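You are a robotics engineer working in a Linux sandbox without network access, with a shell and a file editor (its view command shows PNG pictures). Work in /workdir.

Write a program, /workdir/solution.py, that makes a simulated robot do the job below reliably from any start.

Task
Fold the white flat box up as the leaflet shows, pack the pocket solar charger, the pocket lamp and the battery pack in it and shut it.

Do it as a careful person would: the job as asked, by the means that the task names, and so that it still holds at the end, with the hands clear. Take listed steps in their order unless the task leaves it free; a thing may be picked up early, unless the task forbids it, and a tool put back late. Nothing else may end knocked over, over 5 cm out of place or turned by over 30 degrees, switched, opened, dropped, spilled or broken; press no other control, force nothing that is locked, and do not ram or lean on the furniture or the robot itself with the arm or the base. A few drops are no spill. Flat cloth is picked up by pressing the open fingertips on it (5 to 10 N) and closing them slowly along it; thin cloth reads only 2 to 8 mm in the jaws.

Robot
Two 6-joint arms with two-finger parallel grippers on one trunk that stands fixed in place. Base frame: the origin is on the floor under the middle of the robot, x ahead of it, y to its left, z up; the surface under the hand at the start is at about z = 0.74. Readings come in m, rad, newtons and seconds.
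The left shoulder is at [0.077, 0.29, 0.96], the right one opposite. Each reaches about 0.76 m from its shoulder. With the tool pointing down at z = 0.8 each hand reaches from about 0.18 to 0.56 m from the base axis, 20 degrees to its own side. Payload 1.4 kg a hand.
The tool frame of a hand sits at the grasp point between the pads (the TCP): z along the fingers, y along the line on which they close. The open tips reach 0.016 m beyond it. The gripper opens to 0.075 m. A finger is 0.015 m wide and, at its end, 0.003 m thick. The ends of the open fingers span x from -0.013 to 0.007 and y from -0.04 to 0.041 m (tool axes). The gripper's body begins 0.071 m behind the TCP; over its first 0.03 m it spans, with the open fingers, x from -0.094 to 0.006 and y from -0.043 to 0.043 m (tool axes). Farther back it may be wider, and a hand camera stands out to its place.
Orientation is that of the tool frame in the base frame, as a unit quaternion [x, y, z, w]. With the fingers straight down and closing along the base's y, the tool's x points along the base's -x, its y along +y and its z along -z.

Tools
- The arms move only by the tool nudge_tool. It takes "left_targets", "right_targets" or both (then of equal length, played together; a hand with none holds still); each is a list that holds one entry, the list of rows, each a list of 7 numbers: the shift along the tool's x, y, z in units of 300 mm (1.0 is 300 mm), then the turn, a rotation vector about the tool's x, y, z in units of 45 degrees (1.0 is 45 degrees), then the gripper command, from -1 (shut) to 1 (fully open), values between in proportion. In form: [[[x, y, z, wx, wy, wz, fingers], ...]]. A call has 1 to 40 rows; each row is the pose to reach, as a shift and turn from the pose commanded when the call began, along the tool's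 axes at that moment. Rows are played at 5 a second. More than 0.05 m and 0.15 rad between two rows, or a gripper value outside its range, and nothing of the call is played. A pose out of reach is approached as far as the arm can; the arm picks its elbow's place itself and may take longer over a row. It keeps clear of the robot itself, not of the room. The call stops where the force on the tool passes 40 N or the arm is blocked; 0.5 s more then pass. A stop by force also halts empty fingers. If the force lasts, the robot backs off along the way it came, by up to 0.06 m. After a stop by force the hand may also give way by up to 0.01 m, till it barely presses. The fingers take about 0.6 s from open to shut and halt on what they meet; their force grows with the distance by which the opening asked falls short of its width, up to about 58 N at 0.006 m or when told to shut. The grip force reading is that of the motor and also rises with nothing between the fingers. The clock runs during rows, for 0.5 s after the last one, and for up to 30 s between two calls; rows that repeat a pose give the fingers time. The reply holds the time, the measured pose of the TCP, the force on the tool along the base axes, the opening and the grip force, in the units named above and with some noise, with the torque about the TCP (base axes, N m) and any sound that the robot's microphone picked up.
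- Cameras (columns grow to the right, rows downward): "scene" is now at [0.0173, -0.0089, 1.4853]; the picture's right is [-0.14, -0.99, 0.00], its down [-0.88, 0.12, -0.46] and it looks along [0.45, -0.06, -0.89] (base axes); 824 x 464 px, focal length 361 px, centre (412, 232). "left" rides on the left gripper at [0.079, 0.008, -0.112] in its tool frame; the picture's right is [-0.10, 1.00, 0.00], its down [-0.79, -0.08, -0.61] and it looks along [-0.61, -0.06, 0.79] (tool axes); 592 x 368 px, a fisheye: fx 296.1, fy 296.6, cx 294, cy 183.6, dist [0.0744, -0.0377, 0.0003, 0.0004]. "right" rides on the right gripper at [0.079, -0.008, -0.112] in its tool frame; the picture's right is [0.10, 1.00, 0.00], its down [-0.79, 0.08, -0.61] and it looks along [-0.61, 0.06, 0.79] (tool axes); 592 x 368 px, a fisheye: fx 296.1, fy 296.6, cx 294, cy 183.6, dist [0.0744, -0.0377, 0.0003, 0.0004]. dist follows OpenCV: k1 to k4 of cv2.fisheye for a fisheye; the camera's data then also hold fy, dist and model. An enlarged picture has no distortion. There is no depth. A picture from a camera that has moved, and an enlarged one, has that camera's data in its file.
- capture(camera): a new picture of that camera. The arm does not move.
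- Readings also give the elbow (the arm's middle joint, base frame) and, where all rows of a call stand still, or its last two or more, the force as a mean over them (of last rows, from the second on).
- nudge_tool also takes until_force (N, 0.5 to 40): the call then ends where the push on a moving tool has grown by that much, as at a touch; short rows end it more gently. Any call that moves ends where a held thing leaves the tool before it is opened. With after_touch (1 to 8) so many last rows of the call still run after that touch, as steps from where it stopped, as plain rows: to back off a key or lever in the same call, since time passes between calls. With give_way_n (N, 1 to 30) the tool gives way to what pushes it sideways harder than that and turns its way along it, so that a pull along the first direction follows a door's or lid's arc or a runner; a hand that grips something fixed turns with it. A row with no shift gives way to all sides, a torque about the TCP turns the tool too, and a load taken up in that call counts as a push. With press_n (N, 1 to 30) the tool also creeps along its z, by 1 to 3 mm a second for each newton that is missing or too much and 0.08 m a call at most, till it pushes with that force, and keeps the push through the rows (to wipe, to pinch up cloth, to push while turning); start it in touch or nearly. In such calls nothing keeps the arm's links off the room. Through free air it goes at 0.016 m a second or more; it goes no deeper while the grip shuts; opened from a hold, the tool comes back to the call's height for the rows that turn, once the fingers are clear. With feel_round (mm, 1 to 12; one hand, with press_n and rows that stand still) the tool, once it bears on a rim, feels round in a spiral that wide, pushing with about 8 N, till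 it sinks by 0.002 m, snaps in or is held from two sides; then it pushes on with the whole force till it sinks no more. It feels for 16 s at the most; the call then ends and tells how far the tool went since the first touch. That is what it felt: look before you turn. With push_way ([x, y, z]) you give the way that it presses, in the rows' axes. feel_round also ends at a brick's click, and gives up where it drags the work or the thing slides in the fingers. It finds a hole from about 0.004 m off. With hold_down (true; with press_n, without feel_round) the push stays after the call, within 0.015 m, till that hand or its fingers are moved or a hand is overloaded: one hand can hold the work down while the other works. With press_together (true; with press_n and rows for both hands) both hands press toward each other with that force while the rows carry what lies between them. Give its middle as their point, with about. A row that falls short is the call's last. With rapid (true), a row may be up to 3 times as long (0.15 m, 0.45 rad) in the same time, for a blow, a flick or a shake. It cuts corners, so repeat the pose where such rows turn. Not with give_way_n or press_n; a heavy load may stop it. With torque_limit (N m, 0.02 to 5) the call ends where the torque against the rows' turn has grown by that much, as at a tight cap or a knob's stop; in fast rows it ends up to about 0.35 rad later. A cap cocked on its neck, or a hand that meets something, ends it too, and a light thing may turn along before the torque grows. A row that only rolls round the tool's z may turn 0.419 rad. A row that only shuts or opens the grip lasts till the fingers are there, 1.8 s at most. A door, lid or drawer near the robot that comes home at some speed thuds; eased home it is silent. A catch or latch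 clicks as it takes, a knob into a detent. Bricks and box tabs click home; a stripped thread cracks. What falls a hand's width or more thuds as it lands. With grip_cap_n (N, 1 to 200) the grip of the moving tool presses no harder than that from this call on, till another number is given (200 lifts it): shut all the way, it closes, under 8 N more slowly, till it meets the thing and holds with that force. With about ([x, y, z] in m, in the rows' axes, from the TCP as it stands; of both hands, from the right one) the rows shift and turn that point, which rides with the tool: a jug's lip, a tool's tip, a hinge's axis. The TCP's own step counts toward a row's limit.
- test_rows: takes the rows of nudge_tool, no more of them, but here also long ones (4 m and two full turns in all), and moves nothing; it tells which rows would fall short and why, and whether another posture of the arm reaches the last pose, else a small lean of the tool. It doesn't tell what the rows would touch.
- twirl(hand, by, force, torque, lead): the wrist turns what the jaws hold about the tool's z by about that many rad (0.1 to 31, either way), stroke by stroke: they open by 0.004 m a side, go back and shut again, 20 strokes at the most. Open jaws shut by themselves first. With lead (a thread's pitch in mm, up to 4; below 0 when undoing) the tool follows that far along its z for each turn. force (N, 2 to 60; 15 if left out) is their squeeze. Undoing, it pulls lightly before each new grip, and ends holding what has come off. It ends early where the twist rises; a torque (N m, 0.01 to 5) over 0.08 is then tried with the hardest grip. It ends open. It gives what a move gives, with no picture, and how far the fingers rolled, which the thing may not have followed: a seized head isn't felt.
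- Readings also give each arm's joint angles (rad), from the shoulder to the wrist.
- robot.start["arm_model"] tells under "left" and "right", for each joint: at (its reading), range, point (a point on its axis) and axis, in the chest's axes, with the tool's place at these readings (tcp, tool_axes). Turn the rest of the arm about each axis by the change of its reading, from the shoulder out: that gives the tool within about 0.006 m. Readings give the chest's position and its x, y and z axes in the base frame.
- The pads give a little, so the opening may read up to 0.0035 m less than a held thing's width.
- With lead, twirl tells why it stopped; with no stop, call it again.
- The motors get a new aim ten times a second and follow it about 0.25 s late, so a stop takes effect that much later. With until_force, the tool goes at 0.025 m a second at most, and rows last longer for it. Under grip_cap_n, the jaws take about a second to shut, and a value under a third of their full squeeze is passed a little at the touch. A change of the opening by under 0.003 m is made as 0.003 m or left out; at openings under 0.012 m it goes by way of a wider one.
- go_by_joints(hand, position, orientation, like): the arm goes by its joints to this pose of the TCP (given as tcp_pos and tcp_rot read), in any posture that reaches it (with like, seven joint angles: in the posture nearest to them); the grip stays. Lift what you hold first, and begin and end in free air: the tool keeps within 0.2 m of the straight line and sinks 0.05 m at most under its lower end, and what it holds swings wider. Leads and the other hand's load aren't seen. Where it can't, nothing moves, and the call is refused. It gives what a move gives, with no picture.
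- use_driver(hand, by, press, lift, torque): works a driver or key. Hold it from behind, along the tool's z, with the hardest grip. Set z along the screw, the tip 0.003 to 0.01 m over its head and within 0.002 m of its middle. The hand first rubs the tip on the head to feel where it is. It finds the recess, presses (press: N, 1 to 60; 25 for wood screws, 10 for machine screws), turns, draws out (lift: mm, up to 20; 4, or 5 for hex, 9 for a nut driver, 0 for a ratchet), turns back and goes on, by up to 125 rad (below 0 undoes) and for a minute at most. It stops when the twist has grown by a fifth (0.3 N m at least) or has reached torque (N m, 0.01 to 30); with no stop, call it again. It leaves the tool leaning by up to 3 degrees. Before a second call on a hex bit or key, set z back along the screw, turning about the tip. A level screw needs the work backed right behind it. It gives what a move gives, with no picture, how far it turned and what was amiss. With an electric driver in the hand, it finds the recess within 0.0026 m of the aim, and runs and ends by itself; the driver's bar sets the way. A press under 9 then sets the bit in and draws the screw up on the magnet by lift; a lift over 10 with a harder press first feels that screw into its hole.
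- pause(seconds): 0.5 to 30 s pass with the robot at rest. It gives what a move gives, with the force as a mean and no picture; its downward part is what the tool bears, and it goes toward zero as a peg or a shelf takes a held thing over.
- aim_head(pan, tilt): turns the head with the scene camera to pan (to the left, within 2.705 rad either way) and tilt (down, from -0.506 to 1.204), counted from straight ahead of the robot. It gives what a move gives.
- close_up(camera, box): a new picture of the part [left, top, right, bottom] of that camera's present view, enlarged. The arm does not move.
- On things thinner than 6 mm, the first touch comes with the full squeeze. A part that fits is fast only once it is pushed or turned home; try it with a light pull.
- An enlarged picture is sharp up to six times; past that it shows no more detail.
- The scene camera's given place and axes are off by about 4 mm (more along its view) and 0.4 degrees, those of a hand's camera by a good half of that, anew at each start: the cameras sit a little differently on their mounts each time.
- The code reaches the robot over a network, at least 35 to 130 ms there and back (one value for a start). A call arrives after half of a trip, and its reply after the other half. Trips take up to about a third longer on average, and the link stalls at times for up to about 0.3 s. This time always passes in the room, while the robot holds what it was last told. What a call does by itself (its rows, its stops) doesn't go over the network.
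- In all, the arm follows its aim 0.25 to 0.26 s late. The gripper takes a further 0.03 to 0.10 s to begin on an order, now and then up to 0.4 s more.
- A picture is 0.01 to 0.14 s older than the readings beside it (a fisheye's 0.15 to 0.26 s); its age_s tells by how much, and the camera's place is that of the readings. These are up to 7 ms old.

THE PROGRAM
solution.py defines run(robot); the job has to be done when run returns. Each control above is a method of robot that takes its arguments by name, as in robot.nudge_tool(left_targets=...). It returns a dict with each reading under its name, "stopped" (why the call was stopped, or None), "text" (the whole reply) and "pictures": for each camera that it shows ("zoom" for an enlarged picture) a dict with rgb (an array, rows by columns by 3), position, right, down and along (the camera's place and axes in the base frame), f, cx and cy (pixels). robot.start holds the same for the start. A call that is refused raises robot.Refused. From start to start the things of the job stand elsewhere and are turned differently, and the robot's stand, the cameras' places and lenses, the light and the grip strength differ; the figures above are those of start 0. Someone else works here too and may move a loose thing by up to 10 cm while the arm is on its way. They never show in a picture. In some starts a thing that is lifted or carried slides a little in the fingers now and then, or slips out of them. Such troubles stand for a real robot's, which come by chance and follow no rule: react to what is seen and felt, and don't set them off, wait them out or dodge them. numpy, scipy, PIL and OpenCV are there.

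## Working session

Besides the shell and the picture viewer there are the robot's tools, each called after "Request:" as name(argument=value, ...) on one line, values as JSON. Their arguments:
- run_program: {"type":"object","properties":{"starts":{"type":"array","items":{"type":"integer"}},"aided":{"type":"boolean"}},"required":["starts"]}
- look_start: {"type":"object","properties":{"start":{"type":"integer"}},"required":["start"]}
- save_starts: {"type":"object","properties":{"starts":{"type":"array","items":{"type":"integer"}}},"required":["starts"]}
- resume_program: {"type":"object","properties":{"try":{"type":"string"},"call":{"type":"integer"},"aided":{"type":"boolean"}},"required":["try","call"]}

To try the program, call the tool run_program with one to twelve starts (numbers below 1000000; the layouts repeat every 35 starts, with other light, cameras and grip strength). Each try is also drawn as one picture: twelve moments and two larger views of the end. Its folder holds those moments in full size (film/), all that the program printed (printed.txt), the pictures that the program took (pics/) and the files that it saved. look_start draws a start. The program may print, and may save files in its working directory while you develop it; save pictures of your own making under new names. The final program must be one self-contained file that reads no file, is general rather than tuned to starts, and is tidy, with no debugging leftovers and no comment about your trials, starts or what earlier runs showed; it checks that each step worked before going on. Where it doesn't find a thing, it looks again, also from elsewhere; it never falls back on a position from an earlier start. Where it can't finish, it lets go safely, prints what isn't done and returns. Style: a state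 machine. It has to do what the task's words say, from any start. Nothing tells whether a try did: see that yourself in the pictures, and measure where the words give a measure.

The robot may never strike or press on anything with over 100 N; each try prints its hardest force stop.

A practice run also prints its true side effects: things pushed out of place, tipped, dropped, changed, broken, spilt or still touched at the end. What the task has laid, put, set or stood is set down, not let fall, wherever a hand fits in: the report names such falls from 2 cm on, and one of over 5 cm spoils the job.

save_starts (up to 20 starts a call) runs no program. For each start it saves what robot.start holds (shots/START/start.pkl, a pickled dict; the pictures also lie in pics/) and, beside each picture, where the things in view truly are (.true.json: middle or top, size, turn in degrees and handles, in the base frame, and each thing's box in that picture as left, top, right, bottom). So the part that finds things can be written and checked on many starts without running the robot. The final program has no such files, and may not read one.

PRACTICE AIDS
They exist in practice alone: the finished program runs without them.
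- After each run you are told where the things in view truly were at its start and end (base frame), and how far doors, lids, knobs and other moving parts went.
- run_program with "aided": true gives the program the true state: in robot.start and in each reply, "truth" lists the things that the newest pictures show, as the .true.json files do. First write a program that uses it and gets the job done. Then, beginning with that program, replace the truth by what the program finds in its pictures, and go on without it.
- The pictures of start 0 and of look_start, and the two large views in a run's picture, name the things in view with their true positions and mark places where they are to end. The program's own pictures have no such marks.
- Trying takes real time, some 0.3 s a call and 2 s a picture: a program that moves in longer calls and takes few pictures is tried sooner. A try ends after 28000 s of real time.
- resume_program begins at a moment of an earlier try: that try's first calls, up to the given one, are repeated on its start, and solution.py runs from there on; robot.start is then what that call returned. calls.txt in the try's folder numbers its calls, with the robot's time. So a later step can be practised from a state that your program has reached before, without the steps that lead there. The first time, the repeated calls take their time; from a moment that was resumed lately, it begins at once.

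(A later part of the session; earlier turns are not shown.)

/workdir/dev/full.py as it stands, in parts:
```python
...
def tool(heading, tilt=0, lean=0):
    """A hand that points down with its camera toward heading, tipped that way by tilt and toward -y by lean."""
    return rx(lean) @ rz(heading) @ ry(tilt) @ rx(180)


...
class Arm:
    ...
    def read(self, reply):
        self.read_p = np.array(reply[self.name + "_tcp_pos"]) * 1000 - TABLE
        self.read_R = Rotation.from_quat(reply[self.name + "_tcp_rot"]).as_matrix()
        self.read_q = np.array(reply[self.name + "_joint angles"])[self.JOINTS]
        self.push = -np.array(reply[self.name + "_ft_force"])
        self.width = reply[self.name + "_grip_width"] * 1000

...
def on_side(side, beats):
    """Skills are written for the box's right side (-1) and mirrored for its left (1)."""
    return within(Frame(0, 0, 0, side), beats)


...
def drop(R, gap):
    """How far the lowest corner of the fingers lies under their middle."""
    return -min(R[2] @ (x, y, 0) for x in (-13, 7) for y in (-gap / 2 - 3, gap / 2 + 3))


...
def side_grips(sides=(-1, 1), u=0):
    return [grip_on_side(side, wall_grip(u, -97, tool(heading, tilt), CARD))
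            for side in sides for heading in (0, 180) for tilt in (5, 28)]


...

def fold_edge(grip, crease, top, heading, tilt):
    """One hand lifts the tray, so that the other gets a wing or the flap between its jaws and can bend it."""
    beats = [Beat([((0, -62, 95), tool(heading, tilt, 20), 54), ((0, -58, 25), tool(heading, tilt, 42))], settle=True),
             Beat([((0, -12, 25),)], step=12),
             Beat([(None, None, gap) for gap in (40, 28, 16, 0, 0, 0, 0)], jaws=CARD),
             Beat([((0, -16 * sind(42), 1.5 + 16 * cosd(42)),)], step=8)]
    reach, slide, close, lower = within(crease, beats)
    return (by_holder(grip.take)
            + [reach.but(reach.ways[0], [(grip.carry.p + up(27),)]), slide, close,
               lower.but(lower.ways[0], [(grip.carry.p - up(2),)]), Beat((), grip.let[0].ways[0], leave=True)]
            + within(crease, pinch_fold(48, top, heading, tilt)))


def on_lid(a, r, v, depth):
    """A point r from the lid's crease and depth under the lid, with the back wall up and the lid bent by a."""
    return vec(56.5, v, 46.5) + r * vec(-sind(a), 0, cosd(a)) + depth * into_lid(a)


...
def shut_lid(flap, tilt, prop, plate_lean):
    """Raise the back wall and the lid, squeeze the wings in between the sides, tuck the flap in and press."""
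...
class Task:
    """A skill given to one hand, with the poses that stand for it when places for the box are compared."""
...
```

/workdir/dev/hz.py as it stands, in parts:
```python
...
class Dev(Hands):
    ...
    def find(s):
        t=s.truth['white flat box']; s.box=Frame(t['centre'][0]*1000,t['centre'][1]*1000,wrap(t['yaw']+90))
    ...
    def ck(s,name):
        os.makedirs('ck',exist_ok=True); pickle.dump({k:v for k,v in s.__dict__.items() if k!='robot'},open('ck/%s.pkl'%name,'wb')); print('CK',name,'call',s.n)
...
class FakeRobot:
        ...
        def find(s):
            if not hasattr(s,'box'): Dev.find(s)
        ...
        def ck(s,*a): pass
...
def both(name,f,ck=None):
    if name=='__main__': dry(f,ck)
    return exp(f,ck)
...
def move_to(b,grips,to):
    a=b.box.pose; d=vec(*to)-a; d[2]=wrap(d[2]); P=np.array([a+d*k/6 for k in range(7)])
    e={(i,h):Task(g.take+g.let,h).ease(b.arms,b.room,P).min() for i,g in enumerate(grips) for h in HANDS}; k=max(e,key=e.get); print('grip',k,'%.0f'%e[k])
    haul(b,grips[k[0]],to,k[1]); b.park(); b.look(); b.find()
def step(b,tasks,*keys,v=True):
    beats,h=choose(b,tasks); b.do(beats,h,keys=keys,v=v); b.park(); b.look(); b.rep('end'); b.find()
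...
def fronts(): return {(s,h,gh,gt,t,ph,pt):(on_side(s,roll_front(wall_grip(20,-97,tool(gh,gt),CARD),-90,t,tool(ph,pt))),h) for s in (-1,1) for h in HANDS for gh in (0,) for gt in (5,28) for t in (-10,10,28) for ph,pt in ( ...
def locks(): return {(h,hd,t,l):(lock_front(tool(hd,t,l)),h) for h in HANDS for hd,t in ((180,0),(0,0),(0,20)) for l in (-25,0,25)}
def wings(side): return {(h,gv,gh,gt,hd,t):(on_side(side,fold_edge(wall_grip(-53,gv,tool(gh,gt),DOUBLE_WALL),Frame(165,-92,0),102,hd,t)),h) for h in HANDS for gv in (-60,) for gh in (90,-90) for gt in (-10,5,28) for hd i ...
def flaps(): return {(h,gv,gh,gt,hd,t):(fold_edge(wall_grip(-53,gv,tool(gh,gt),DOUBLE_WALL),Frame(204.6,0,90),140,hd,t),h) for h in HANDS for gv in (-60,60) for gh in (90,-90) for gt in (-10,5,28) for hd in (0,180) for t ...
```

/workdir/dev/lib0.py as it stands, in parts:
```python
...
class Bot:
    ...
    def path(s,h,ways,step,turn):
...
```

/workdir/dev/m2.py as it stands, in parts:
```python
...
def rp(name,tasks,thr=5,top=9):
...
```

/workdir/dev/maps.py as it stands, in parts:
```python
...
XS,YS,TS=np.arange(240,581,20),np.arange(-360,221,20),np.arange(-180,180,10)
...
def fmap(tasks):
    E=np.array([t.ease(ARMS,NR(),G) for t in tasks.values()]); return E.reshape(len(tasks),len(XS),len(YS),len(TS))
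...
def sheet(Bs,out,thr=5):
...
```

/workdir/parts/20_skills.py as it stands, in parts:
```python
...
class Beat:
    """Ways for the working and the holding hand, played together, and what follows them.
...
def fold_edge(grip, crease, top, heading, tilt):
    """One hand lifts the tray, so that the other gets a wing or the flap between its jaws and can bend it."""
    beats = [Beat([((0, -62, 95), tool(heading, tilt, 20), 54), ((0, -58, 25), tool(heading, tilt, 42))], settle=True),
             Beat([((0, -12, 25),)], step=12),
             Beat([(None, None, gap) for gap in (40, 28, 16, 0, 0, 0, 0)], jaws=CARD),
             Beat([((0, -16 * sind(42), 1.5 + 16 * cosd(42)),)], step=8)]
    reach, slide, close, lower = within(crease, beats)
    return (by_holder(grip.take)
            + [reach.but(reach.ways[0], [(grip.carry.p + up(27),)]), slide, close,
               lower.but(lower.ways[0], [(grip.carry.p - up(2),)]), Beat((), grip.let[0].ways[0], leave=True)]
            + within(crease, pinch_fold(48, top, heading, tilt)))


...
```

```bash
cd /workdir; cat parts/10_base.py parts/25_play.py parts/30_plan.py
```

```text
"""Fold a flat mailer box, pack three things in it and shut it.

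Lengths are in millimetres, angles in degrees and forces in newtons unless a name says otherwise. Places are in
the robot's base frame, with z counted from the table top. The box has its own frame: u runs from the middle of
its floor toward the lid, and v to the left of that.
"""
import itertools
import re
from collections import namedtuple

import cv2
import numpy as np
from scipy import ndimage, optimize, sparse
from scipy.sparse.csgraph import dijkstra
from scipy.spatial.transform import Rotation

TABLE = np.array([0, 0, 740.0])
HANDS = ("left", "right")
OTHER = {"left": "right", "right": "left"}


class Trouble(Exception):
    """A step did not go as planned."""


# ---------------------------------------------------------------------------------------------------- geometry

def vec(*a):
    return np.array(a, float)


def unit(v):
    return np.asarray(v, float) / np.linalg.norm(v)


def turn(rotvec):
    return cv2.Rodrigues(np.asarray(rotvec, float))[0]


def turn_of(matrix):
    return Rotation.from_matrix(matrix).as_rotvec()


def rx(degrees):
    return turn([np.radians(degrees), 0, 0])


def ry(degrees):
    return turn([0, np.radians(degrees), 0])


def rz(degrees):
    return turn([0, 0, np.radians(degrees)])


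def cosd(degrees):
    return np.cos(np.radians(degrees))


def sind(degrees):
    return np.sin(np.radians(degrees))


def wrap(degrees):
    return (degrees + 180) % 360 - 180


def up(height):
    return vec(0, 0, height)


MIRROR = np.diag([1.0, -1.0, 1.0])
TIP = up(16)


def tool(heading, tilt=0, lean=0):
    """A hand that points down with its camera toward heading, tipped that way by tilt and toward -y by lean."""
    return rx(lean) @ rz(heading) @ ry(tilt) @ rx(180)


Way = namedtuple("Way", "p R gap force", defaults=(None, None, None, (0, 0, 0)))
Way.__doc__ = "Fingertip place, hand orientation, opening and push. None keeps the former value."


def follow(last, way):
    return Way(*(old if new is None else np.asarray(new, float) for old, new in zip(last, way)))


class Frame:
    """A place on the table with a heading. With side = 1 its y axis is mirrored."""

    def __init__(self, x, y, yaw, side=-1):
        self.pose = vec(x, y, yaw)
        self.origin = vec(x, y, 0)
        self.flip = MIRROR if side > 0 else np.eye(3)
        self.axes = rz(yaw) @ self.flip

    def outer(self, p):
        return self.origin + np.asarray(p, float) @ self.axes.T

    def inner(self, p):
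        return (p - self.origin) @ self.axes

    def ways(self, ways):
        return [Way(None if w.p is None else self.outer(w.p), None if w.R is None else self.axes @ w.R @ self.flip,
                    w.gap, self.axes @ vec(*w.force)) for w in ways]


def spins(poses):
    """The rotation matrices of many poses (x, y, yaw)."""
    return Rotation.from_rotvec(np.radians(poses[:, 2:]) * up(1)).as_matrix()


def placed(poses, points):
    """The points of a frame, for many poses of that frame."""
    return np.asarray(points, float) @ spins(poses).transpose(0, 2, 1) + (poses * (1, 1, 0))[:, None]


# ---------------------------------------------------------------------------------------------------- the arms

class Arm:
    """One arm: its kinematics, the errors of its readings, what it was last told and what it last read."""

    JOINTS = [0, 1, 3, 4, 5, 6]
    STIFFNESS = vec(80, 80, 80, 10, 10, 10) * 1000
    FRICTION = vec(3.5, 5, 3, 3.5, 4, 3.5) / 1000

    def __init__(self, name, start):
        model = start["arm_model"][name]
        chest = np.array(start["chest position"]) * 1000 - TABLE
        self.name, self.side = name, 1 if name == "left" else -1
        self.home = np.array(model["at"])[self.JOINTS]
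        self.points = np.array(model["point"])[self.JOINTS] * 1000 + chest
        self.axes = np.array([unit(a) for a in np.array(model["axis"])[self.JOINTS]])
        self.limits = np.array(model["range"])[self.JOINTS]
        self.tcp = np.array(model["tcp"]) * 1000 + chest
        u, _, v = np.linalg.svd(np.array(model["tool_axes"]).T)
        self.tool = u @ v
        self.errors = np.zeros(18)
        self.read(start)
        self.gap, self.parked = self.width, False
        self.restart()

    def read(self, reply):
        self.read_p = np.array(reply[self.name + "_tcp_pos"]) * 1000 - TABLE
        self.read_R = Rotation.from_quat(reply[self.name + "_tcp_rot"]).as_matrix()
        self.read_q = np.array(reply[self.name + "_joint angles"])[self.JOINTS]
        self.push = -np.array(reply[self.name + "_ft_force"])
        self.width = reply[self.name + "_grip_width"] * 1000

    def restart(self):
        """Take the measured pose as the commanded one, as the robot does after a stop."""
        self.told = (self.read_p, self.read_R)
        self.q = self.joints()
        self.heading = np.zeros(6)
        self.aim = Way(*self.true_tip(self.q), self.gap, np.zeros(3))

    def anchor(self):
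        """Commands are relative and drift: in free air, take up what the readings differ from the plan."""
        p, R = self.chain(self.q)[:2]
        self.told = (self.told[0] + 0.8 * (self.read_p - p), turn(0.8 * turn_of(self.read_R @ R.T)) @ self.told[1])

    def chain(self, q):
        R, t, points, axes = np.eye(3), np.zeros(3), [], []
        for point, axis, angle in zip(self.points, self.axes, q - self.home):
            points.append(R @ point + t)
            axes.append(R @ axis)
            step = turn(axis * angle)
            t, R = t + R @ (point - step @ point), R @ step
        return R @ self.tcp + t, R @ self.tool, np.array(points), np.array(axes)

    def inverse(self, p, R, q, offset=0):
        for _ in range(40):
            at, facing, points, axes = self.chain(q + offset)
            miss = np.r_[p - at, 200 * turn_of(R @ facing.T)]
            if np.linalg.norm(miss) < 0.02:
                break
            J = np.r_[np.cross(axes, at - points).T, 200 * axes.T]
            step = np.linalg.solve(J.T @ J + 10 * np.eye(6), J.T @ miss)
            q = np.clip(q + step * min(1, 0.4 / abs(step).max()), *self.limits.T)
        return q, np.linalg.norm(miss)

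    def joints(self):
        return self.inverse(self.read_p, self.read_R, self.read_q)[0]

    def true_tip(self, q, errors=None):
        """Errors: six joint offsets, shift and turn of the arm's foot, shift and turn of its camera."""
        e = self.errors if errors is None else errors
        p, R = self.chain(q + e[:6])[:2]
        mount, foot = turn(e[9:12]), self.points[0]
        return foot + e[6:9] + mount @ (p + R @ TIP - foot), mount @ R

    def tip(self):
        return self.true_tip(self.joints())

    def solve(self, p, R, q):
        e = self.errors
        mount, foot = turn(e[9:12]), self.points[0]
        return self.inverse(foot + mount.T @ (p - R @ TIP - e[6:9] - foot), mount.T @ R, q, e[:6])

    def plan(self, ways, step):
        """Commands that lead the fingertip through the ways, allowing for the joints' softness and friction."""
        commands, last, q, heading = [], self.aim, self.q, self.heading
        for way in ways:
            way = follow(last, way)
            spin = turn_of(last.R.T @ way.R)
            n = int(np.ceil(max(np.linalg.norm(way.p - last.p) / step, np.linalg.norm(spin) / 0.135,
                                np.linalg.norm(way.force - last.force) / 5, 1) - 1e-9))
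            for share in np.arange(1, n + 1) / n:
                p, force = last.p + share * (way.p - last.p), last.force + share * (way.force - last.force)
                before = q
                q, miss = self.solve(p, last.R @ turn(spin * share), q)
                if miss > (6 if share == 1 else 30):
                    raise Trouble("the %s hand cannot reach %s" % (self.name, p.round()))
                heading = np.clip(heading + (q - before) / self.FRICTION, -1, 1)
                at, R, points, axes = self.chain(q)
                lead = np.cross(axes, at + R @ TIP - points) @ force / self.STIFFNESS + heading * self.FRICTION
                commands.append((*self.chain(np.clip(q + lead, *self.limits.T))[:2], float(way.gap)))
            last = way
        return commands, (last, q, heading)

    def rows(self, commands):
        p, R = self.told
        return [[*map(float, R.T @ (q - p) / 300), *map(float, turn_of(R.T @ S) / (np.pi / 4)),
                 float(np.clip(gap / 37.5 - 1, -1, 1))] for q, S, gap in commands]

    def posture(self, p, R):
        """For many fingertip poses: the joints, the degrees left to their nearest limit, and the arm's corners."""
        upper, fore, foot = 264, 252.3, self.points[0] + self.errors[6:9]
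        wrist = p - R @ vec(44, 0, 182.3)
        swing = np.arctan2(wrist[..., 1] - foot[1], wrist[..., 0] - foot[0])
        out = np.stack([np.cos(swing), np.sin(swing), 0 * swing], -1)
        across = np.cross(up(1), out)
        pitch = np.arctan2((R[..., 2] * out).sum(-1), R[..., 2, 2]) % (2 * np.pi)
        link = out * np.sin(pitch)[..., None] + up(1) * np.cos(pitch)[..., None]
        pivot = np.cross(across, link)
        knuckle, shoulder = wrist - 74 * link, foot + 20 * out + up(40.9)
        span = knuckle - shoulder
        bend = np.arccos(np.clip(((span ** 2).sum(-1) - upper ** 2 - fore ** 2) / (2 * upper * fore), -1, 1))
        lift = (np.arctan2((span * out).sum(-1), span[..., 2])
                - np.arctan2(fore * np.sin(bend), upper + fore * np.cos(bend)))
        yaw = np.arccos(np.clip(-self.side * (R[..., 2] * across).sum(-1), -1, 1))
        roll = self.side * np.arctan2((R[..., 1] * pivot).sum(-1), (R[..., 0] * pivot).sum(-1))
        q = np.stack([-self.side * swing, lift, bend + 0.2405, pitch - lift - bend - 0.2405, yaw, roll], -1)
        q = q - self.errors[:6]
        room = np.minimum(np.minimum(q - self.limits[:, 0], self.limits[:, 1] - q).min(-1),
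                          np.minimum((bend - 0.35) / 2, lift + 0.45))
        elbow = shoulder + upper * (out * np.sin(lift)[..., None] + up(1) * np.cos(lift)[..., None])
        return q, np.degrees(room), (shoulder, elbow, knuckle, wrist, pivot)

    RADII = vec(9, 9, 15, 15, 3, 3, 3, 3, 38, 38, 33, 17, 10, 34, 34, 42, 36, 40, 45, 60, 50, 50, 55)
    FINGERS, BELOW_ELBOW = 4, 17

    def balls(self, p, R, gap, corners):
        """The middles of the balls that stand for the hand and the arm."""
        shoulder, elbow, knuckle, wrist, pivot = corners
        hand = vec((-3, gap / 2, -6), (-3, -gap / 2, -6), (-10, gap / 2, -32), (-10, -gap / 2, -32),
                   *itertools.product((3, -91), (-40, 40), (-90,)),
                   (-25, 0, -85), (-70, 0, -85), (-44, 0, -130), (85, 0, -136), (30, 0, -136))
        arm = [wrist + 10 * pivot, wrist - 45 * pivot] + [knuckle + k * (elbow - knuckle) for k in (0, .25, .5, .75)]
        arm += [elbow + k * (shoulder - elbow) for k in (0, .3, .6, .9)]
        return np.concatenate([p[..., None, :] + hand @ np.swapaxes(R, -1, -2), np.stack(arm, -2)], -2)

    def figure(self):
        """The balls as the arm stands now."""
        p, R = self.tip()
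        return self.balls(p, R, self.width, self.posture(p, R)[2])

    def rest(self):
        """A pose beside the table's middle, out of the head camera's view of it."""
        return Way(self.points[0] * (1, 1, 0) + vec(190, 165 * self.side, 190), tool(180 + 40 * self.side), 60)


def apart(a, b):
    """The room between two arms, given by their balls."""
    distance = np.linalg.norm(a[..., :, None, :] - b[..., None, :, :], axis=-1)
    return (distance - Arm.RADII - Arm.RADII[:, None]).min((-1, -2))


def between(a, b, share):
    return a[0] + share * (b[0] - a[0]), a[1] @ turn(share * turn_of(a[1].T @ b[1])), b[2]


def strides(a, b):
    return int(np.ceil(max(np.linalg.norm(b[0] - a[0]) / 49, np.linalg.norm(turn_of(a[1].T @ b[1])) / 0.148, 1)))


class Body:
    """Both arms behind one interface."""

    def __init__(self, robot):
        self.robot = robot
        self.arms = {h: Arm(h, robot.start) for h in HANDS}
        self.clicks = 0

    def call(self, name, **arguments):
        try:
            reply = getattr(self.robot, name)(**arguments)
        except self.robot.Refused as refusal:
            raise Trouble("%s was refused: %s" % (name, refusal))
        if "left_tcp_pos" in reply:
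            for arm in self.arms.values():
                arm.read(reply)
        self.clicks += sum(line.count("click") for line in reply["text"].split("\n") if "heard" in line)
        return reply

    def wait(self, seconds):
        self.call("pause", seconds=seconds)

    def settle(self, hands):
        for _ in range(2):
            for h in hands:
                self.arms[h].anchor()
            self.move({h: [Way()] for h in hands})

    def move(self, ways, step=45):
        """Lead the fingertips through their ways together. A hand without ways keeps its pose and its push."""
        plans = {h: self.arms[h].plan(w, step) for h, w in ways.items() if w}
        count = max(len(commands) for commands, _ in plans.values())
        standing = {h: (*arm.told, arm.gap) for h, arm in self.arms.items()}
        todo = {h: plans[h][0] + plans[h][0][-1:] * (count - len(plans[h][0])) for h in plans}
        stops = 0
        while count:
            rows, origin = {h: [] for h in todo}, []
            last = {h: self.arms[h].told for h in todo}
            for i in range(count):
                n = max(strides(last[h], todo[h][i]) for h in todo)
                far = max(np.linalg.norm(turn_of(self.arms[h].told[1].T @ todo[h][i][1])) for h in todo)
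                if origin and (len(origin) + n > 40 or far > 2.9):
                    break
                for h in todo:
                    rows[h] += [between(last[h], todo[h][i], k / n) for k in range(1, n + 1)]
                    last[h] = todo[h][i]
                origin += [i] * n
            reply = self.call("nudge_tool", **{h + "_targets": [self.arms[h].rows(rows[h])] for h in rows})
            done = origin[-1] + 1
            for h in rows:
                self.arms[h].told, self.arms[h].gap = last[h][:2], last[h][2]
            short = max(map(float, re.findall(r"short by (\d+\.\d+) m", reply["text"])), default=0)
            if reply["stopped"] or short > 0.012:
                why = reply["stopped"] or "a pose was out of reach"
                stops += 1
                if "force on the tool" not in why or stops > 1:
                    for arm in self.arms.values():
                        arm.restart()
                    raise Trouble(why)
                row = re.search(r"row (\d+)", why)
                done = origin[min(int(row.group(1)), len(origin)) - 1] if row else done - 1
                for h, arm in self.arms.items():
                    arm.told = (arm.read_p, arm.read_R)
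                    todo.setdefault(h, [standing[h]] * count)
            todo, count = {h: commands[done:] for h, commands in todo.items()}, count - done
        for h, (_, state) in plans.items():
            self.arms[h].aim, self.arms[h].q, self.arms[h].heading = state


def item_grip(width, tilt, back):
    """A grip across a thing that lies along its frame's x axis."""
    R = tool(180 * back, tilt)
    p = rz(180 * back) @ vec(9, 0, 4)
    take = [Beat([(p + up(75), R, width + 22), (p + up(34),)], settle=True),
            Beat([(p,)] + still(4, width - 5), step=12, jaws=(width - 4.5, width + 2.5))]
    return Grip(take, Way(p + up(25), R, width - 5),
                [Beat([(p + up(12),), (p + up(2),), ()], step=8), Beat(still(3, width + 7) + [(p + up(75),)], step=25)])


class Hands(Body):
    """Plays skills, and finds ways through free air between them."""

    def __init__(self, robot):
        super().__init__(robot)
        self.room = None

    def sweep(self, hand, q, stops, gap):
        """Fingertip poses along which the joints turn evenly from stop to stop, never dipping between them."""
        arm, ways = self.arms[hand], []
        for stop in stops:
            goal, low = arm.posture(stop.p, stop.R)[0], min(arm.true_tip(q)[0][2], stop.p[2])
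            for share in np.linspace(0, 1, int(abs(goal - q).max() / 0.12) + 2)[1:-1]:
                p, R = arm.true_tip(q + share * (goal - q))
                ways.append(Way(np.maximum(p, (-np.inf, -np.inf, low)), R, gap))
            ways.append(Way(stop.p, stop.R, gap))
            q = goal
        return ways

    def route(self, hand, goal, over=110):
        """The ways from where a hand is to a pose, over the things on the table and clear of the other arm."""
        arm, other = self.arms[hand], self.arms[OTHER[hand]].figure()
        here = arm.aim
        if np.linalg.norm((goal.p - here.p)[:2]) < 40 and np.linalg.norm(turn_of(here.R.T @ goal.R)) < 0.5:
            return [goal]
        ends = [Way(np.maximum(w.p, (-np.inf, -np.inf, over)), w.R) for w in (here, goal)]
        ends = [high if arm.posture(high.p, high.R)[1] > 1 else w for high, w in zip(ends, (here, goal))]
        rest, best = arm.rest(), None
        detours = [[]] + [[Way(rest.p + shift, rest.R)] for shift in ((0, 0, 0), (60, 0, 0), (0, 0, 90), (90, 0, 90))]
        for detour in detours:
            ways = [Way(ends[0].p, here.R)] + self.sweep(hand, arm.posture(ends[0].p, here.R)[0], detour + ends[1:], goal.gap)
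            p, R = np.array([w.p for w in ways]), np.array([w.R for w in ways])
            _, joints, corners = arm.posture(p, R)
            balls = arm.balls(p, R, 50, corners)
            room = min(apart(balls, other).min() - 10, 10 * joints.min(), self.room.clearance(balls).min())
            if best is None or room > best[0] + 3:
                best = room, ways
            if room > 15:
                break
        if best[0] < -15:
            raise Trouble("the %s hand finds no free way" % hand)
        return best[1] + [goal]

    def go(self, hand, goal):
        self.move({hand: self.route(hand, goal)})
        self.arms[hand].parked = False

    def park(self, *hands):
        for hand in hands or HANDS:
            if not self.arms[hand].parked:
                self.go(hand, self.arms[hand].rest())
                self.arms[hand].parked = True

    def play(self, beats, worker):
        for beat in beats:
            ways = {h: w for h, w in zip((worker, OTHER[worker]), beat.ways) if w}
            for hand, (first, *_) in ways.items():
                if self.arms[hand].parked:
                    self.go(hand, first)
            self.move(ways, beat.step)
            if beat.settle:
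                self.settle(list(ways))
            if beat.wait:
                self.wait(beat.wait)
            hand = next(iter(ways))
            if beat.jaws and not beat.jaws[0] <= self.arms[hand].width <= beat.jaws[1]:
                raise Trouble("the %s jaws read %.1f mm" % (hand, self.arms[hand].width))
            if beat.leave:
                self.park(hand)


# ---------------------------------------------------------------------------------------------------- the planning

class Task:
    """A skill given to one hand, with the poses that stand for it when places for the box are compared."""

    def __init__(self, beats, worker):
        self.beats, self.worker = beats, worker
        self.hands = (worker, OTHER[worker])
        self.poses, self.pairs = ([], []), set()
        last, index = [Way(), Way()], [None, None]
        for beat in beats:
            for i in range(max(map(len, beat.ways))):
                for role, ways in enumerate(beat.ways):
                    if i < len(ways):
                        last[role] = follow(last[role], ways[i])
                        index[role] = self.keep(role, last[role])
                if None not in index:
                    self.pairs.add(tuple(index))
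            if beat.leave:
                index[0 if beat.ways[0] else 1] = None

    def keep(self, role, way):
        for i, known in enumerate(self.poses[role]):
            if np.linalg.norm(known.p - way.p) < 14 and np.trace(known.R.T @ way.R) > 1 + 2 * cosd(7):
                if np.linalg.norm(way.force) > np.linalg.norm(known.force):
                    self.poses[role][i] = known._replace(force=way.force)
                return i
        self.poses[role].append(way)
        return len(self.poses[role]) - 1

    def ease(self, arms, room, places):
        """For many places of the box: the degrees left to the joints' limits, or less where room is short."""
        ease, alive, spin = np.full(len(places), 20.0), np.arange(len(places)), spins(places)

        def stance(role, i):
            way, arm = self.poses[role][i], arms[self.hands[role]]
            p, R = spin[alive] @ way.p + places[alive] * (1, 1, 0), spin[alive] @ way.R
            return (arm, p, R, way.gap, *arm.posture(p, R)[1:])

        def figure(role, i):
            arm, p, R, gap, _, corners = stance(role, i)
            return arm.balls(p, R, gap, corners)

        everyone = [(role, i) for role in (0, 1) for i in range(len(self.poses[role]))]
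        tests = [lambda k=k: stance(*k)[4] for start in range(4) for k in everyone[start::4]]
        tests += [lambda k=k: room.clearance(figure(*k), np.linalg.norm(self.poses[k[0]][k[1]].force)) / 2 for k in everyone]
        tests += [lambda a=a, b=b: apart(figure(0, a), figure(1, b)) / 2 - 3 for a, b in self.pairs]
        for test in tests:
            if len(alive):
                ease[alive] = np.minimum(ease[alive], test())
                alive = alive[ease[alive] > 0]
        return ease
```

```bash
cd /workdir; cat dev/hz.py dev/maps.py dev/build.py dev/m2.py
```

```text
"""dev harness on top of parts/"""
import sys,os,pickle; sys.path.insert(0,'/workdir/dev')
from full import *
np.set_printoptions(precision=1,suppress=True,linewidth=200)
SHORT={'right side':'rs','left side':'ls','right front ear':'rfe','left front ear':'lfe','right back ear':'rbe','left back ear':'lbe','front wall':'fw','wall top':'wt','inner wall':'iw','back wall':'bw','lid':'lid','right lid wing':'rw','left lid wing':'lw','lid flap':'fl'}
CAL={'left':vec(0.2,0.3,0.5,3.7,-0.4,-2.0, 19.7,2.2,-4.2, 0.8,-0.8,0),'right':vec(0.2,-0.1,0.5,0,0.9,-0.1, 3.6,1.4,-3.3, -0.1,-0.4,0)}
class NoRoom:
    def clearance(s,balls,push=0):
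        b=balls[...,:17,:]; r=Arm.RADII[:17]
        return (np.hypot(np.maximum(b[...,0]-170,0),np.maximum(b[...,2]-130,0))-r).min(-1)-2*push
class Dev(Hands):
    def __init__(s,robot,cal=True):
        Hands.__init__(s,robot); s.n=0; s.truth={}; s.note(robot.start); s.scene={k:v for k,v in robot.start['pictures']['scene'].items() if k!='rgb'}
        s.room=NoRoom()
        for h,a in s.arms.items():
            c=CAL[h]*cal; a.errors[:12]=np.r_[np.radians(c[:6]),c[6:9],np.radians(c[9:])]; a.restart()
        s.find()
    def note(s,r):
        for t in r.get('truth') or []: s.truth[t['name'].replace('white flat box ','')]=t
    def call(s,name,**kw):
        r=Hands.call(s,name,**kw); s.n+=1; s.note(r); s.clock=r.get('clock',0)
        if r.get('stopped'): print(' STOP',s.n,r['stopped'][:90])
        for l in r['text'].split('\n'):
            if any(k in l.lower() for k in('click','sound','thud','out of reach')): print(' TEXT',l[:200])
        return r
    def find(s):
        t=s.truth['white flat box']; s.box=Frame(t['centre'][0]*1000,t['centre'][1]*1000,wrap(t['yaw']+90))
    def item(s,name):
        t=s.truth[name]; return Frame(t['centre'][0]*1000,t['centre'][1]*1000,wrap(t['yaw']+90))
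    def ang(s,*keys):
        a={SHORT[k]:t['now'] for k,t in s.truth.items() if k in SHORT}
        return ' '.join('%s %.0f'%(k,a[k]) for k in (keys or a) if k in a and (keys or abs(a[k])>1))
    def rep(s,tag='',*keys):
        t=s.truth['white flat box']; f=lambda v:'(%.0f %.0f %.0f)'%tuple(v); d=s.box.inner(vec(*t['centre'])*1000-TABLE); dy=wrap(t['yaw']+90-s.box.pose[2])
        mvd='' if abs(d[:2]).max()<1.5 and not t['tilt'] and abs(dy)<0.6 else 'box %s %.0f %s'%(f(d),dy,t['tilt'])
        print(tag,'t%.0f'%s.clock,' '.join('%s%s F%s w%.1f'%(h[0],f(s.box.inner(a.tip()[0])),f(a.push@s.box.axes),a.width) for h,a in s.arms.items() if not a.parked),s.ang(*keys),mvd)
    def do(s,beats,hand,side=-1,v=True,keys=()):
        for i,b in enumerate(within(s.box,on_side(side,beats))):
            try: s.play([b],hand)
            finally:
                if v: s.rep(' %d'%i,*keys)
    def look(s,half=170,at=(20,0,20)):
        c=s.scene; d=(s.box.outer(at)+TABLE)/1000-c['position']; z=d@c['along']; u=c['cx']+c['f']*(d@c['right'])/z; v=c['cy']+c['f']*(d@c['down'])/z
        hh=c['f']*half/1000/z; hw=hh*824/464; u=np.clip(u,hw,824-hw); v=np.clip(v,hh,464-hh)
        return s.call('close_up',camera='scene',box=[int(u-hw),int(v-hh),int(u+hw),int(v+hh)])
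    def ck(s,name):
        os.makedirs('ck',exist_ok=True); pickle.dump({k:v for k,v in s.__dict__.items() if k!='robot'},open('ck/%s.pkl'%name,'wb')); print('CK',name,'call',s.n)
def unpack(cls,ck):
    b=cls.__new__(cls); b.__dict__.update(pickle.load(open('/workdir/runs/%s.pkl'%ck.replace(':','/ck/'),'rb')))
    for h,a in b.arms.items(): a.side=1 if h=='left' else -1
    return b
def exp(f,ck=None):
    def run(robot):
        if ck: b=unpack(Dev,ck); b.robot=robot
        else: b=Dev(robot)
        try: f(b)
        except Trouble as e: print('TROUBLE at call',b.n,e); b.look()
    return run
class FakeRobot:
    """follows the commands exactly"""
    class Refused(Exception): pass
    def __init__(s,start): s.start=start
def dry(f,ck=None,shot=28):
    import json
    class Dry(Dev):
        def call(s,name,**kw): return {'text':'','stopped':None}
        def find(s):
            if not hasattr(s,'box'): Dev.find(s)
        def rep(s,*a): pass
        def ck(s,*a): pass
        def settle(s,h): s.rows=getattr(s,'rows',0)+7
        def play(s,beats,w):
            for b in beats: b.jaws=None
            Dev.play(s,beats,w)
        def move(s,ways,step=45):
            path={}
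            for h,w in ways.items():
                a=s.arms[h]; cmds,st=a.plan(w,step); a.aim,a.q,a.heading=st; a.told=cmds[-1][:2]; a.gap=a.width=cmds[-1][2]
                a.read_p,a.read_R=a.chain(a.q)[:2]; a.read_q=a.q; path[h]=cmds
            s.n+=1; n=max(map(len,path.values())); S={}; s.rows=getattr(s,'rows',0)+n+3
            for h,a in s.arms.items():
                c=path.get(h) or [(*a.told,0)]; c=c+c[-1:]*(n-len(c)); R=np.array([x[1] for x in c]); p=np.array([x[0] for x in c])+R@TIP
                q,m,co=a.posture(p,R); S[h]=a.balls(p,R,40,co); x=s.room.clearance(S[h]).min()
                if h in path and (m.min()<4 or x<5): print('  ! call',s.n,h,'margin %.0f x %.0f'%(m.min(),x),p[m.argmin()],np.degrees(q[m.argmin()]))
            d=apart(S['left'],S['right']).min()
            if d<25: print('  ! call',s.n,'arms %.0f'%d)
    if ck: b=unpack(Dry,ck)
    else:
        st=pickle.load(open('/workdir/shots/%d/start.pkl'%shot,'rb')); st['truth']=json.load(open('/workdir/shots/%d/pics/000_scene.true.json'%shot))['things']; b=Dry(FakeRobot(st))
    try: f(b)
    except Trouble as e: print('TROUBLE after call',b.n,e)
    print('dry end',b.n,'seconds',b.rows/5)
def both(name,f,ck=None):
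    if name=='__main__': dry(f,ck)
    return exp(f,ck)
WIDTH={'pocket solar charger':48,'pocket lamp':34,'battery pack':38}
def carry(b,name,to,tilt,back,hand):
    g=item_grip(WIDTH[name],tilt,back); F=b.item(name)
    b.play(within(F,g.take),hand); T=Frame(*to); b.move({hand:F.ways([g.carry])+T.ways([g.carry])}); b.play(within(T,g.let),hand); b.arms[hand].parked=True
def haul(b,g,to,hand):
    b.play(within(b.box,g.take),hand); a=b.box.pose; d=vec(*to)-a; d[2]=wrap(d[2]); n=int(max(np.hypot(*d[:2])/20,abs(d[2])/6))+1
    b.move({hand:[Frame(*(a+d*k/n)).ways([g.carry])[0] for k in range(n+1)]}); b.box=Frame(*to); b.play(within(b.box,g.let),hand); b.rep('hauled'); b.find()
def choose(b,tasks,at=None):
    P=(b.box.pose if at is None else vec(*at))[None]
    e={k:Task(*t).ease(b.arms,b.room,P)[0] for k,t in tasks.items()}; k=max(e,key=e.get); print('choose',k,'%.0f'%e[k]); return tasks[k]
def move_to(b,grips,to):
    a=b.box.pose; d=vec(*to)-a; d[2]=wrap(d[2]); P=np.array([a+d*k/6 for k in range(7)])
    e={(i,h):Task(g.take+g.let,h).ease(b.arms,b.room,P).min() for i,g in enumerate(grips) for h in HANDS}; k=max(e,key=e.get); print('grip',k,'%.0f'%e[k])
    haul(b,grips[k[0]],to,k[1]); b.park(); b.look(); b.find()
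def step(b,tasks,*keys,v=True):
    beats,h=choose(b,tasks); b.do(beats,h,keys=keys,v=v); b.park(); b.look(); b.rep('end'); b.find()
def ears(side): return {(h,u,hd,t,tl):(on_side(side,fold_ears(grip_on_side(1,wall_grip(u,-97,tool(hd,t),CARD)),{-1:0,1:0},tl)),h) for h in HANDS for u in (-25,25) for hd in (0,180) for t in (5,28) for tl in (5,18)}
def fronts(): return {(s,h,gh,gt,t,ph,pt):(on_side(s,roll_front(wall_grip(20,-97,tool(gh,gt),CARD),-90,t,tool(ph,pt))),h) for s in (-1,1) for h in HANDS for gh in (0,) for gt in (5,28) for t in (-10,10,28) for ph,pt in ((-90,10),(90,10),(-90,t+10))}
def locks(): return {(h,hd,t,l):(lock_front(tool(hd,t,l)),h) for h in HANDS for hd,t in ((180,0),(0,0),(0,20)) for l in (-25,0,25)}
def wings(side): return {(h,gv,gh,gt,hd,t):(on_side(side,fold_edge(wall_grip(-53,gv,tool(gh,gt),DOUBLE_WALL),Frame(165,-92,0),102,hd,t)),h) for h in HANDS for gv in (-60,) for gh in (90,-90) for gt in (-10,5,28) for hd in (0,180) for t in (5,20,35)}
def flaps(): return {(h,gv,gh,gt,hd,t):(fold_edge(wall_grip(-53,gv,tool(gh,gt),DOUBLE_WALL),Frame(204.6,0,90),140,hd,t),h) for h in HANDS for gv in (-60,60) for gh in (90,-90) for gt in (-10,5,28) for hd in (0,180) for t in (5,20,35)}
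from hz import *
import time,json
st=pickle.load(open('/workdir/shots/28/start.pkl','rb')); ARMS={h:Arm(h,st) for h in HANDS}
NR=NoRoom
XS,YS,TS=np.arange(240,581,20),np.arange(-360,221,20),np.arange(-180,180,10)
G=np.stack(np.meshgrid(XS,YS,TS,indexing='ij'),-1).reshape(-1,3).astype(float)
def fmap(tasks):
    E=np.array([t.ease(ARMS,NR(),G) for t in tasks.values()]); return E.reshape(len(tasks),len(XS),len(YS),len(TS))
def report(name,tasks,thr=5):
    t0=time.time(); E=fmap(tasks); B=E.max(0); print('==',name,'%.1fs'%(time.time()-t0),'cells',(B>thr).sum())
    for k,e in zip(tasks,E):
        if (e>thr).sum():
            i=np.unravel_index(e.argmax(),e.shape); ok=e>thr
            print('  ',k,ok.sum(),'only',(ok&((E>thr).sum(0)==1)).sum(),'best %.0f'%e.max(),(int(XS[i[0]]),int(YS[i[1]]),int(TS[i[2]])),'x',XS[ok.any((1,2))][[0,-1]],'y',YS[ok.any((0,2))][[0,-1]],'yaw',TS[ok.any((0,1))][[0,-1]])
    return B
def sheet(Bs,out,thr=5):
    rows=[]
    for name,B in Bs.items():
        r=[]
        for k in range(0,36,2):
            e=B[::-1,::-1,k]; im=np.zeros(e.shape+(3,),np.uint8)+40; im[e>0]=(0,0,150); im[e>thr]=(0,160,220); im[e>10]=(0,200,0)
            im=cv2.resize(im,None,fx=3,fy=3,interpolation=0); im[:,int((YS[-1]-0)/20*3)+1]=120; im[int((XS[-1]-400)/20*3)+1]=120
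            im=cv2.copyMakeBorder(im,12,1,1,1,0); cv2.putText(im,'%s %d'%(name if k==0 else '',TS[k]),(1,10),0,0.35,(255,255,255)); r.append(im)
        rows.append(np.hstack(r))
    cv2.imwrite(out,np.vstack(rows))
if __name__=='__main__':
    B={}
    B['side']=report('side',{(h,hd,t):Task(fold_side(hd,t),h) for h in HANDS for hd in (0,180) for t in (0,12,25,40)})
    sheet(B,'/workdir/pics/a.png')
def why(t,place,room=None,n=4):
    room=room or NR(); P=vec(*place)[None]; S=spins(P)[0]; L=[]; fig={}
    for role in (0,1):
        a=ARMS[t.hands[role]]
        for i,w in enumerate(t.poses[role]):
            p=S@w.p+P[0]*(1,1,0); R=S@w.R; q,m,co=a.posture(p,R); fig[role,i]=a.balls(p,R,w.gap,co)
            L.append((round(float(m)),'joint',t.hands[role],w.p.round(),np.degrees(q).round())); L.append((round(float(room.clearance(fig[role,i],np.linalg.norm(w.force)))/2),'room',t.hands[role],w.p.round(),w.force))
    for a,b in t.pairs: L.append((round(float(apart(fig[0,a],fig[1,b]))/2-3),'arms',t.poses[0][a].p.round(),t.poses[1][b].p.round()))
    L.sort(key=lambda x:x[0])
    for x in L[:n]: print('   ',*x)
import glob,sys
def build(out='/workdir/dev/full.py'):
    open(out,'w').write(''.join(open(f).read() for f in sorted(glob.glob('/workdir/parts/*.py'))))
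if __name__=='__main__': build(*sys.argv[1:])
from maps import *
import sys
B={}
def rp(name,tasks,thr=5,top=9):
    t0=time.time(); E=fmap(tasks); Bm=E.max(0); K=list(tasks); print('==',name,'%.1fs'%(time.time()-t0),'variants',len(K),'cells',(Bm>thr).sum())
    cover=np.zeros(Bm.shape,bool)
    for _ in range(top):
        g=[((e>thr)&~cover).sum() for e in E]; j=int(np.argmax(g))
        if g[j]<5: break
        e=E[j]; ok=e>thr; cover|=ok; i=np.unravel_index(e.argmax(),e.shape)
        print('  ',K[j],ok.sum(),'+',g[j],'best %.0f'%e.max(),(int(XS[i[0]]),int(YS[i[1]]),int(TS[i[2]])),'x',XS[ok.any((1,2))][[0,-1]],'y',YS[ok.any((0,2))][[0,-1]],'yaw',TS[ok.any((0,1))][[0,-1]])
    B[name]=Bm
if __name__=='__main__':
  rp('ears',{(h,hd,t,sw):Task(fold_ears(grip_on_side(1,wall_grip(0,-97,tool(hd,t),CARD)),(-1,1),sw),h) for h in HANDS for hd in (0,180) for t in (5,28) for sw in (-25,0,25)})
  rp('front',{(h,gh,gt,hd,t,ph,pt):Task(roll_front(wall_grip(20,-97,tool(gh,gt),CARD),hd,t,tool(ph,pt)),h) for h in HANDS for gh in (0,180) for gt in (5,28) for hd in (90,-90) for t in (-10,10,28) for ph,pt in ((-90,10),(90,10),(hd,t+10))})
  rp('wing',{(h,gv,gh,gt,hd,t):Task(fold_edge(wall_grip(-53,gv,tool(gh,gt),DOUBLE_WALL),Frame(165,-92,0),102,hd,t),h) for h in HANDS for gv in (-60,) for gh in (90,-90) for gt in (-10,5,28) for hd in (0,180) for t in (5,20,35)})
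  rp('flap',{(h,gv,gh,gt,hd,t):Task(fold_edge(wall_grip(-53,gv,tool(gh,gt),DOUBLE_WALL),Frame(204.6,0,90),140,hd,t),h) for h in HANDS for gv in (-60,60) for gh in (90,-90) for gt in (-10,5,28) for hd in (0,180) for t in (5,20,35)})
  rp('shut',{(h,t,pr,pl):Task(shut_lid(80,t,pr,pl),h) for h in HANDS for t in (0,15,30) for pr in (-13,0,15) for pl in (10,22,35)})
  sheet(B,'/workdir/pics/a.png')
```

```bash
cd /workdir; cat > dev/m4.py <<'E'
from m2 import *
T=lambda d:{k:Task(*v) for k,v in d.items()}
rp('front',T(fronts()),top=5)
rp('lock',T(locks()),top=3)
rp('wingR',T(wings(-1)),top=4)
rp('flap',T(flaps()),top=4)
E
cd dev; python3 build.py; time python3 m4.py
```

```text
== front 8.7s variants 72 cells 2402
   (1, 'right', 0, 28, 28, -90, 38) 797 + 797 best 20 (420, -160, 80) x [380 580] y [-240  180] yaw [ 40 130]
   (-1, 'left', 0, 28, 28, -90, 38) 795 + 795 best 20 (420, -100, -90) x [380 580] y [-180  220] yaw [-130  -40]
   (1, 'right', 0, 28, -10, -90, 0) 225 + 160 best 18 (380, -60, 70) x [320 440] y [-260  120] yaw [ 60 100]
   (-1, 'left', 0, 28, -10, -90, 0) 222 + 157 best 18 (380, 40, -70) x [320 440] y [-140  220] yaw [-100  -60]
   (1, 'right', 0, 28, 28, -90, 10) 766 + 114 best 20 (380, -180, 90) x [360 580] y [-260  200] yaw [ 60 130]
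== lock 0.6s variants 18 cells 16681
   ('right', 0, 20, 0) 5390 + 5390 best 20 (320, -360, -110) x [280 560] y [-360  140] yaw [-180  170]
   ('right', 180, 0, 25) 4403 + 3262 best 20 (300, -300, 60) x [260 580] y [-360  200] yaw [-110  160]
   ('left', 0, 0, 0) 3112 + 2436 best 20 (300, -100, -130) x [260 580] y [-180  220] yaw [-180  170]
== wingR 3.9s variants 72 cells 2709
   ('right', -60, 90, 28, 180, 35) 970 + 970 best 20 (320, -120, -10) x [280 500] y [-200  200] yaw [-60  40]
   ('left', -60, 90, 28, 0, 35) 721 + 721 best 20 (300, -240, 110) x [260 520] y [-360  160] yaw [100 170]
   ('right', -60, -90, 28, 0, 20) 430 + 429 best 20 (520, 60, -90) x [400 580] y [-140  220] yaw [-150  -50]
   ('left', -60, 90, 28, 0, 5) 369 + 179 best 20 (400, -200, 140) x [260 500] y [-300  160] yaw [-180  170]
== flap 6.3s variants 144 cells 3018
   ('left', -60, 90, 28, 0, 35) 853 + 853 best 20 (340, -200, 50) x [300 560] y [-280  180] yaw [ 40 110]
   ('right', 60, -90, 28, 180, 35) 830 + 830 best 20 (340, -120, -70) x [300 560] y [-180  220] yaw [-110  -40]
   ('left', 60, 90, 28, 0, 35) 670 + 282 best 20 (440, -140, 70) x [400 580] y [-220  220] yaw [ 50 130]
   ('right', -60, -90, 28, 180, 35) 670 + 282 best 20 (440, -140, -100) x [400 580] y [-220  220] yaw [-130  -50]
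real	0m20.722s
user	0m19.902s
sys	0m0.924s
```

```bash
cd /workdir; cat > dev/m5.py <<'E'
from m2 import *
T=lambda d:{k:Task(*v) for k,v in d.items()}
def shuts(): return {(s,h,t,pr,pl):(on_side(s,shut_lid(78,t,pr,pl)),h) for s in (-1,1) for h in HANDS for t in (10,25) for pr in (-13,13) for pl in (22,35)}
Bs={n:fmap(T(d)).max(0) for n,d in dict(front=fronts(),wR=wings(-1),wL=wings(1),flap=flaps(),shut=shuts()).items()}
pickle.dump(Bs,open('/tmp/Bs.pkl','wb'))
for names in (('front','wR','wL','flap'),('wR','wL','flap'),('wR','wL'),('front','wL','flap'),('shut',),('shut','flap','front')):
    B=np.min([Bs[n] for n in names],0); ok=B>5; i=np.unravel_index(B.argmax(),B.shape)
    print(names,ok.sum(),'best %.0f'%B.max(),XS[i[0]],YS[i[1]],TS[i[2]], TS[ok.any((0,1))])
sheet(Bs,'/workdir/pics/a.png')
E
cd dev; time python3 m5.py
```

```text
('front', 'wR', 'wL', 'flap') 0 best -0 360 0 140 []
('wR', 'wL', 'flap') 26 best 9 320 20 -40 [-40  40]
('wR', 'wL') 572 best 20 320 -100 10 [-40 -30 -20 -10   0  10  20  30  40]
('front', 'wL', 'flap') 255 best 20 520 -20 90 [ 60  70  80  90 100 110]
('shut',) 332 best 13 400 -80 60 [-90 -80 -70 -60 -50  50  60  70  80  90]
('shut', 'flap', 'front') 282 best 13 400 -80 60 [-90 -80 -70 -60  60  70  80  90]
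real	0m26.257s
user	0m25.433s
sys	0m1.020s
```

View /workdir/pics/a.png

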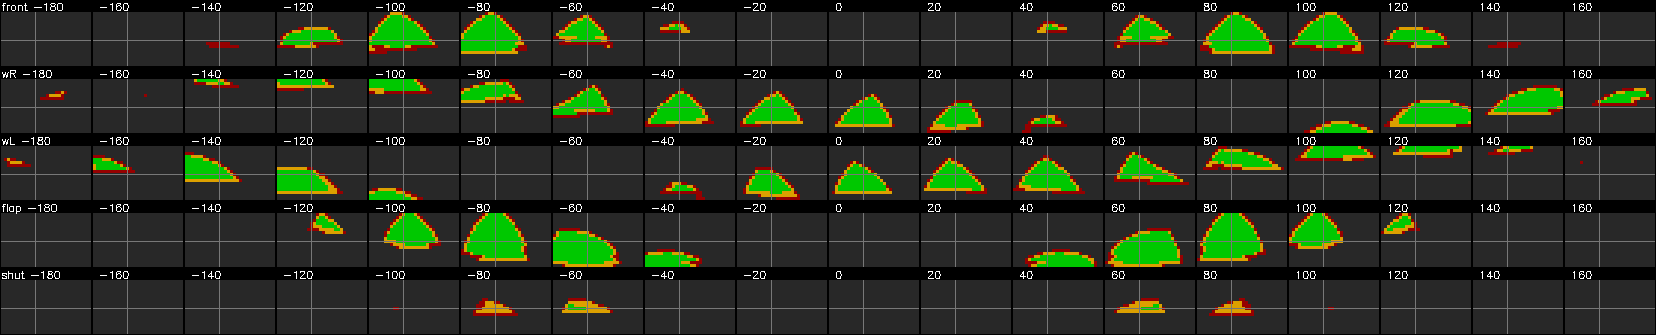

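```bash
cd /workdir; python3 - <<'E'
import re
s=open('parts/20_skills.py').read()
print(s[s.index('def fold_edge'):s.index('def on_lid')][:50])
E
python3 - <<'E'
import sys; sys.path.insert(0,'/workdir/dev')
from full import *
for hd,t in ((0,5),(0,20),(0,35),(180,35)):
    R=tool(hd,t,42); print(hd,t,round(drop(R,54),1), [ (np.array((0,-12,25))+R@np.array((x,y,0))).round(1) for x in (-13,7) for y in (-30,30)])
E
cat > solution.py <<'E'
import sys; sys.path.insert(0,'/workdir/dev')
from hz import *
def f(b):
    b.find()
    move_to(b,side_grips(),(430,-160,80))
    step(b,fronts(),'fw','wt','iw','rfe','lfe'); print('clicks',b.clicks); b.ck('front')
    step(b,locks(),'fw','wt','iw','rs','ls'); print('clicks',b.clicks); b.ck('lock')
run=both(__name__,f,'095_start63:ears')
E
python3 solution.py
```

```text
def fold_edge(grip, crease, top, heading, tilt):
 
0 5 20.5 [array([-13. ,   9.5,  45.9]), array([-13. , -35.1,   5.8]), array([ 7. , 10.7, 44.6]), array([  7. , -33.9,   4.5])]
0 20 21.9 [array([-12.2,   7.3,  48.4]), array([-12.2, -37.3,   8.2]), array([ 6.6, 11.9, 43.3]), array([  6.6, -32.7,   3.1])]
0 35 23.1 [array([-10.6,   5.3,  50.6]), array([-10.6, -39.3,  10.5]), array([ 5.7, 13. , 42.1]), array([  5.7, -31.6,   1.9])]
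180 35 23.1 [array([ 10.6, -39.3,  10.5]), array([10.6,  5.3, 50.6]), array([ -5.7, -31.6,   1.9]), array([-5.7, 13. , 42.1])]
grip (6, 'right') 20
choose (1, 'right', 0, 28, 28, -90, 38) 20
clicks 0
choose ('right', 180, 0, -25) 20
clicks 0
dry end 188 seconds 86.6
```

```bash
cd /workdir; python3 - <<'E'
s=open('parts/20_skills.py').read()
s=s.replace('''    beats = [Beat([((0, -62, 95), tool(heading, tilt, 20), 54), ((0, -58, 25), tool(heading, tilt, 42))], settle=True),
             Beat([((0, -12, 25),)], step=12),''','''    R = tool(heading, tilt, 42)
    low = 4.5 + drop(R, 54)
    beats = [Beat([((0, -62, 95), tool(heading, tilt, 20), 54), ((0, -58, low), R)], settle=True),
             Beat([((0, -12, low),)], step=12),''')
open('parts/20_skills.py','w').write(s)
E
python3 dev/build.py; python3 solution.py
```

```text
grip (6, 'right') 20
choose (1, 'right', 0, 28, 28, -90, 38) 20
clicks 0
choose ('right', 180, 0, -25) 20
clicks 0
dry end 188 seconds 86.6
```

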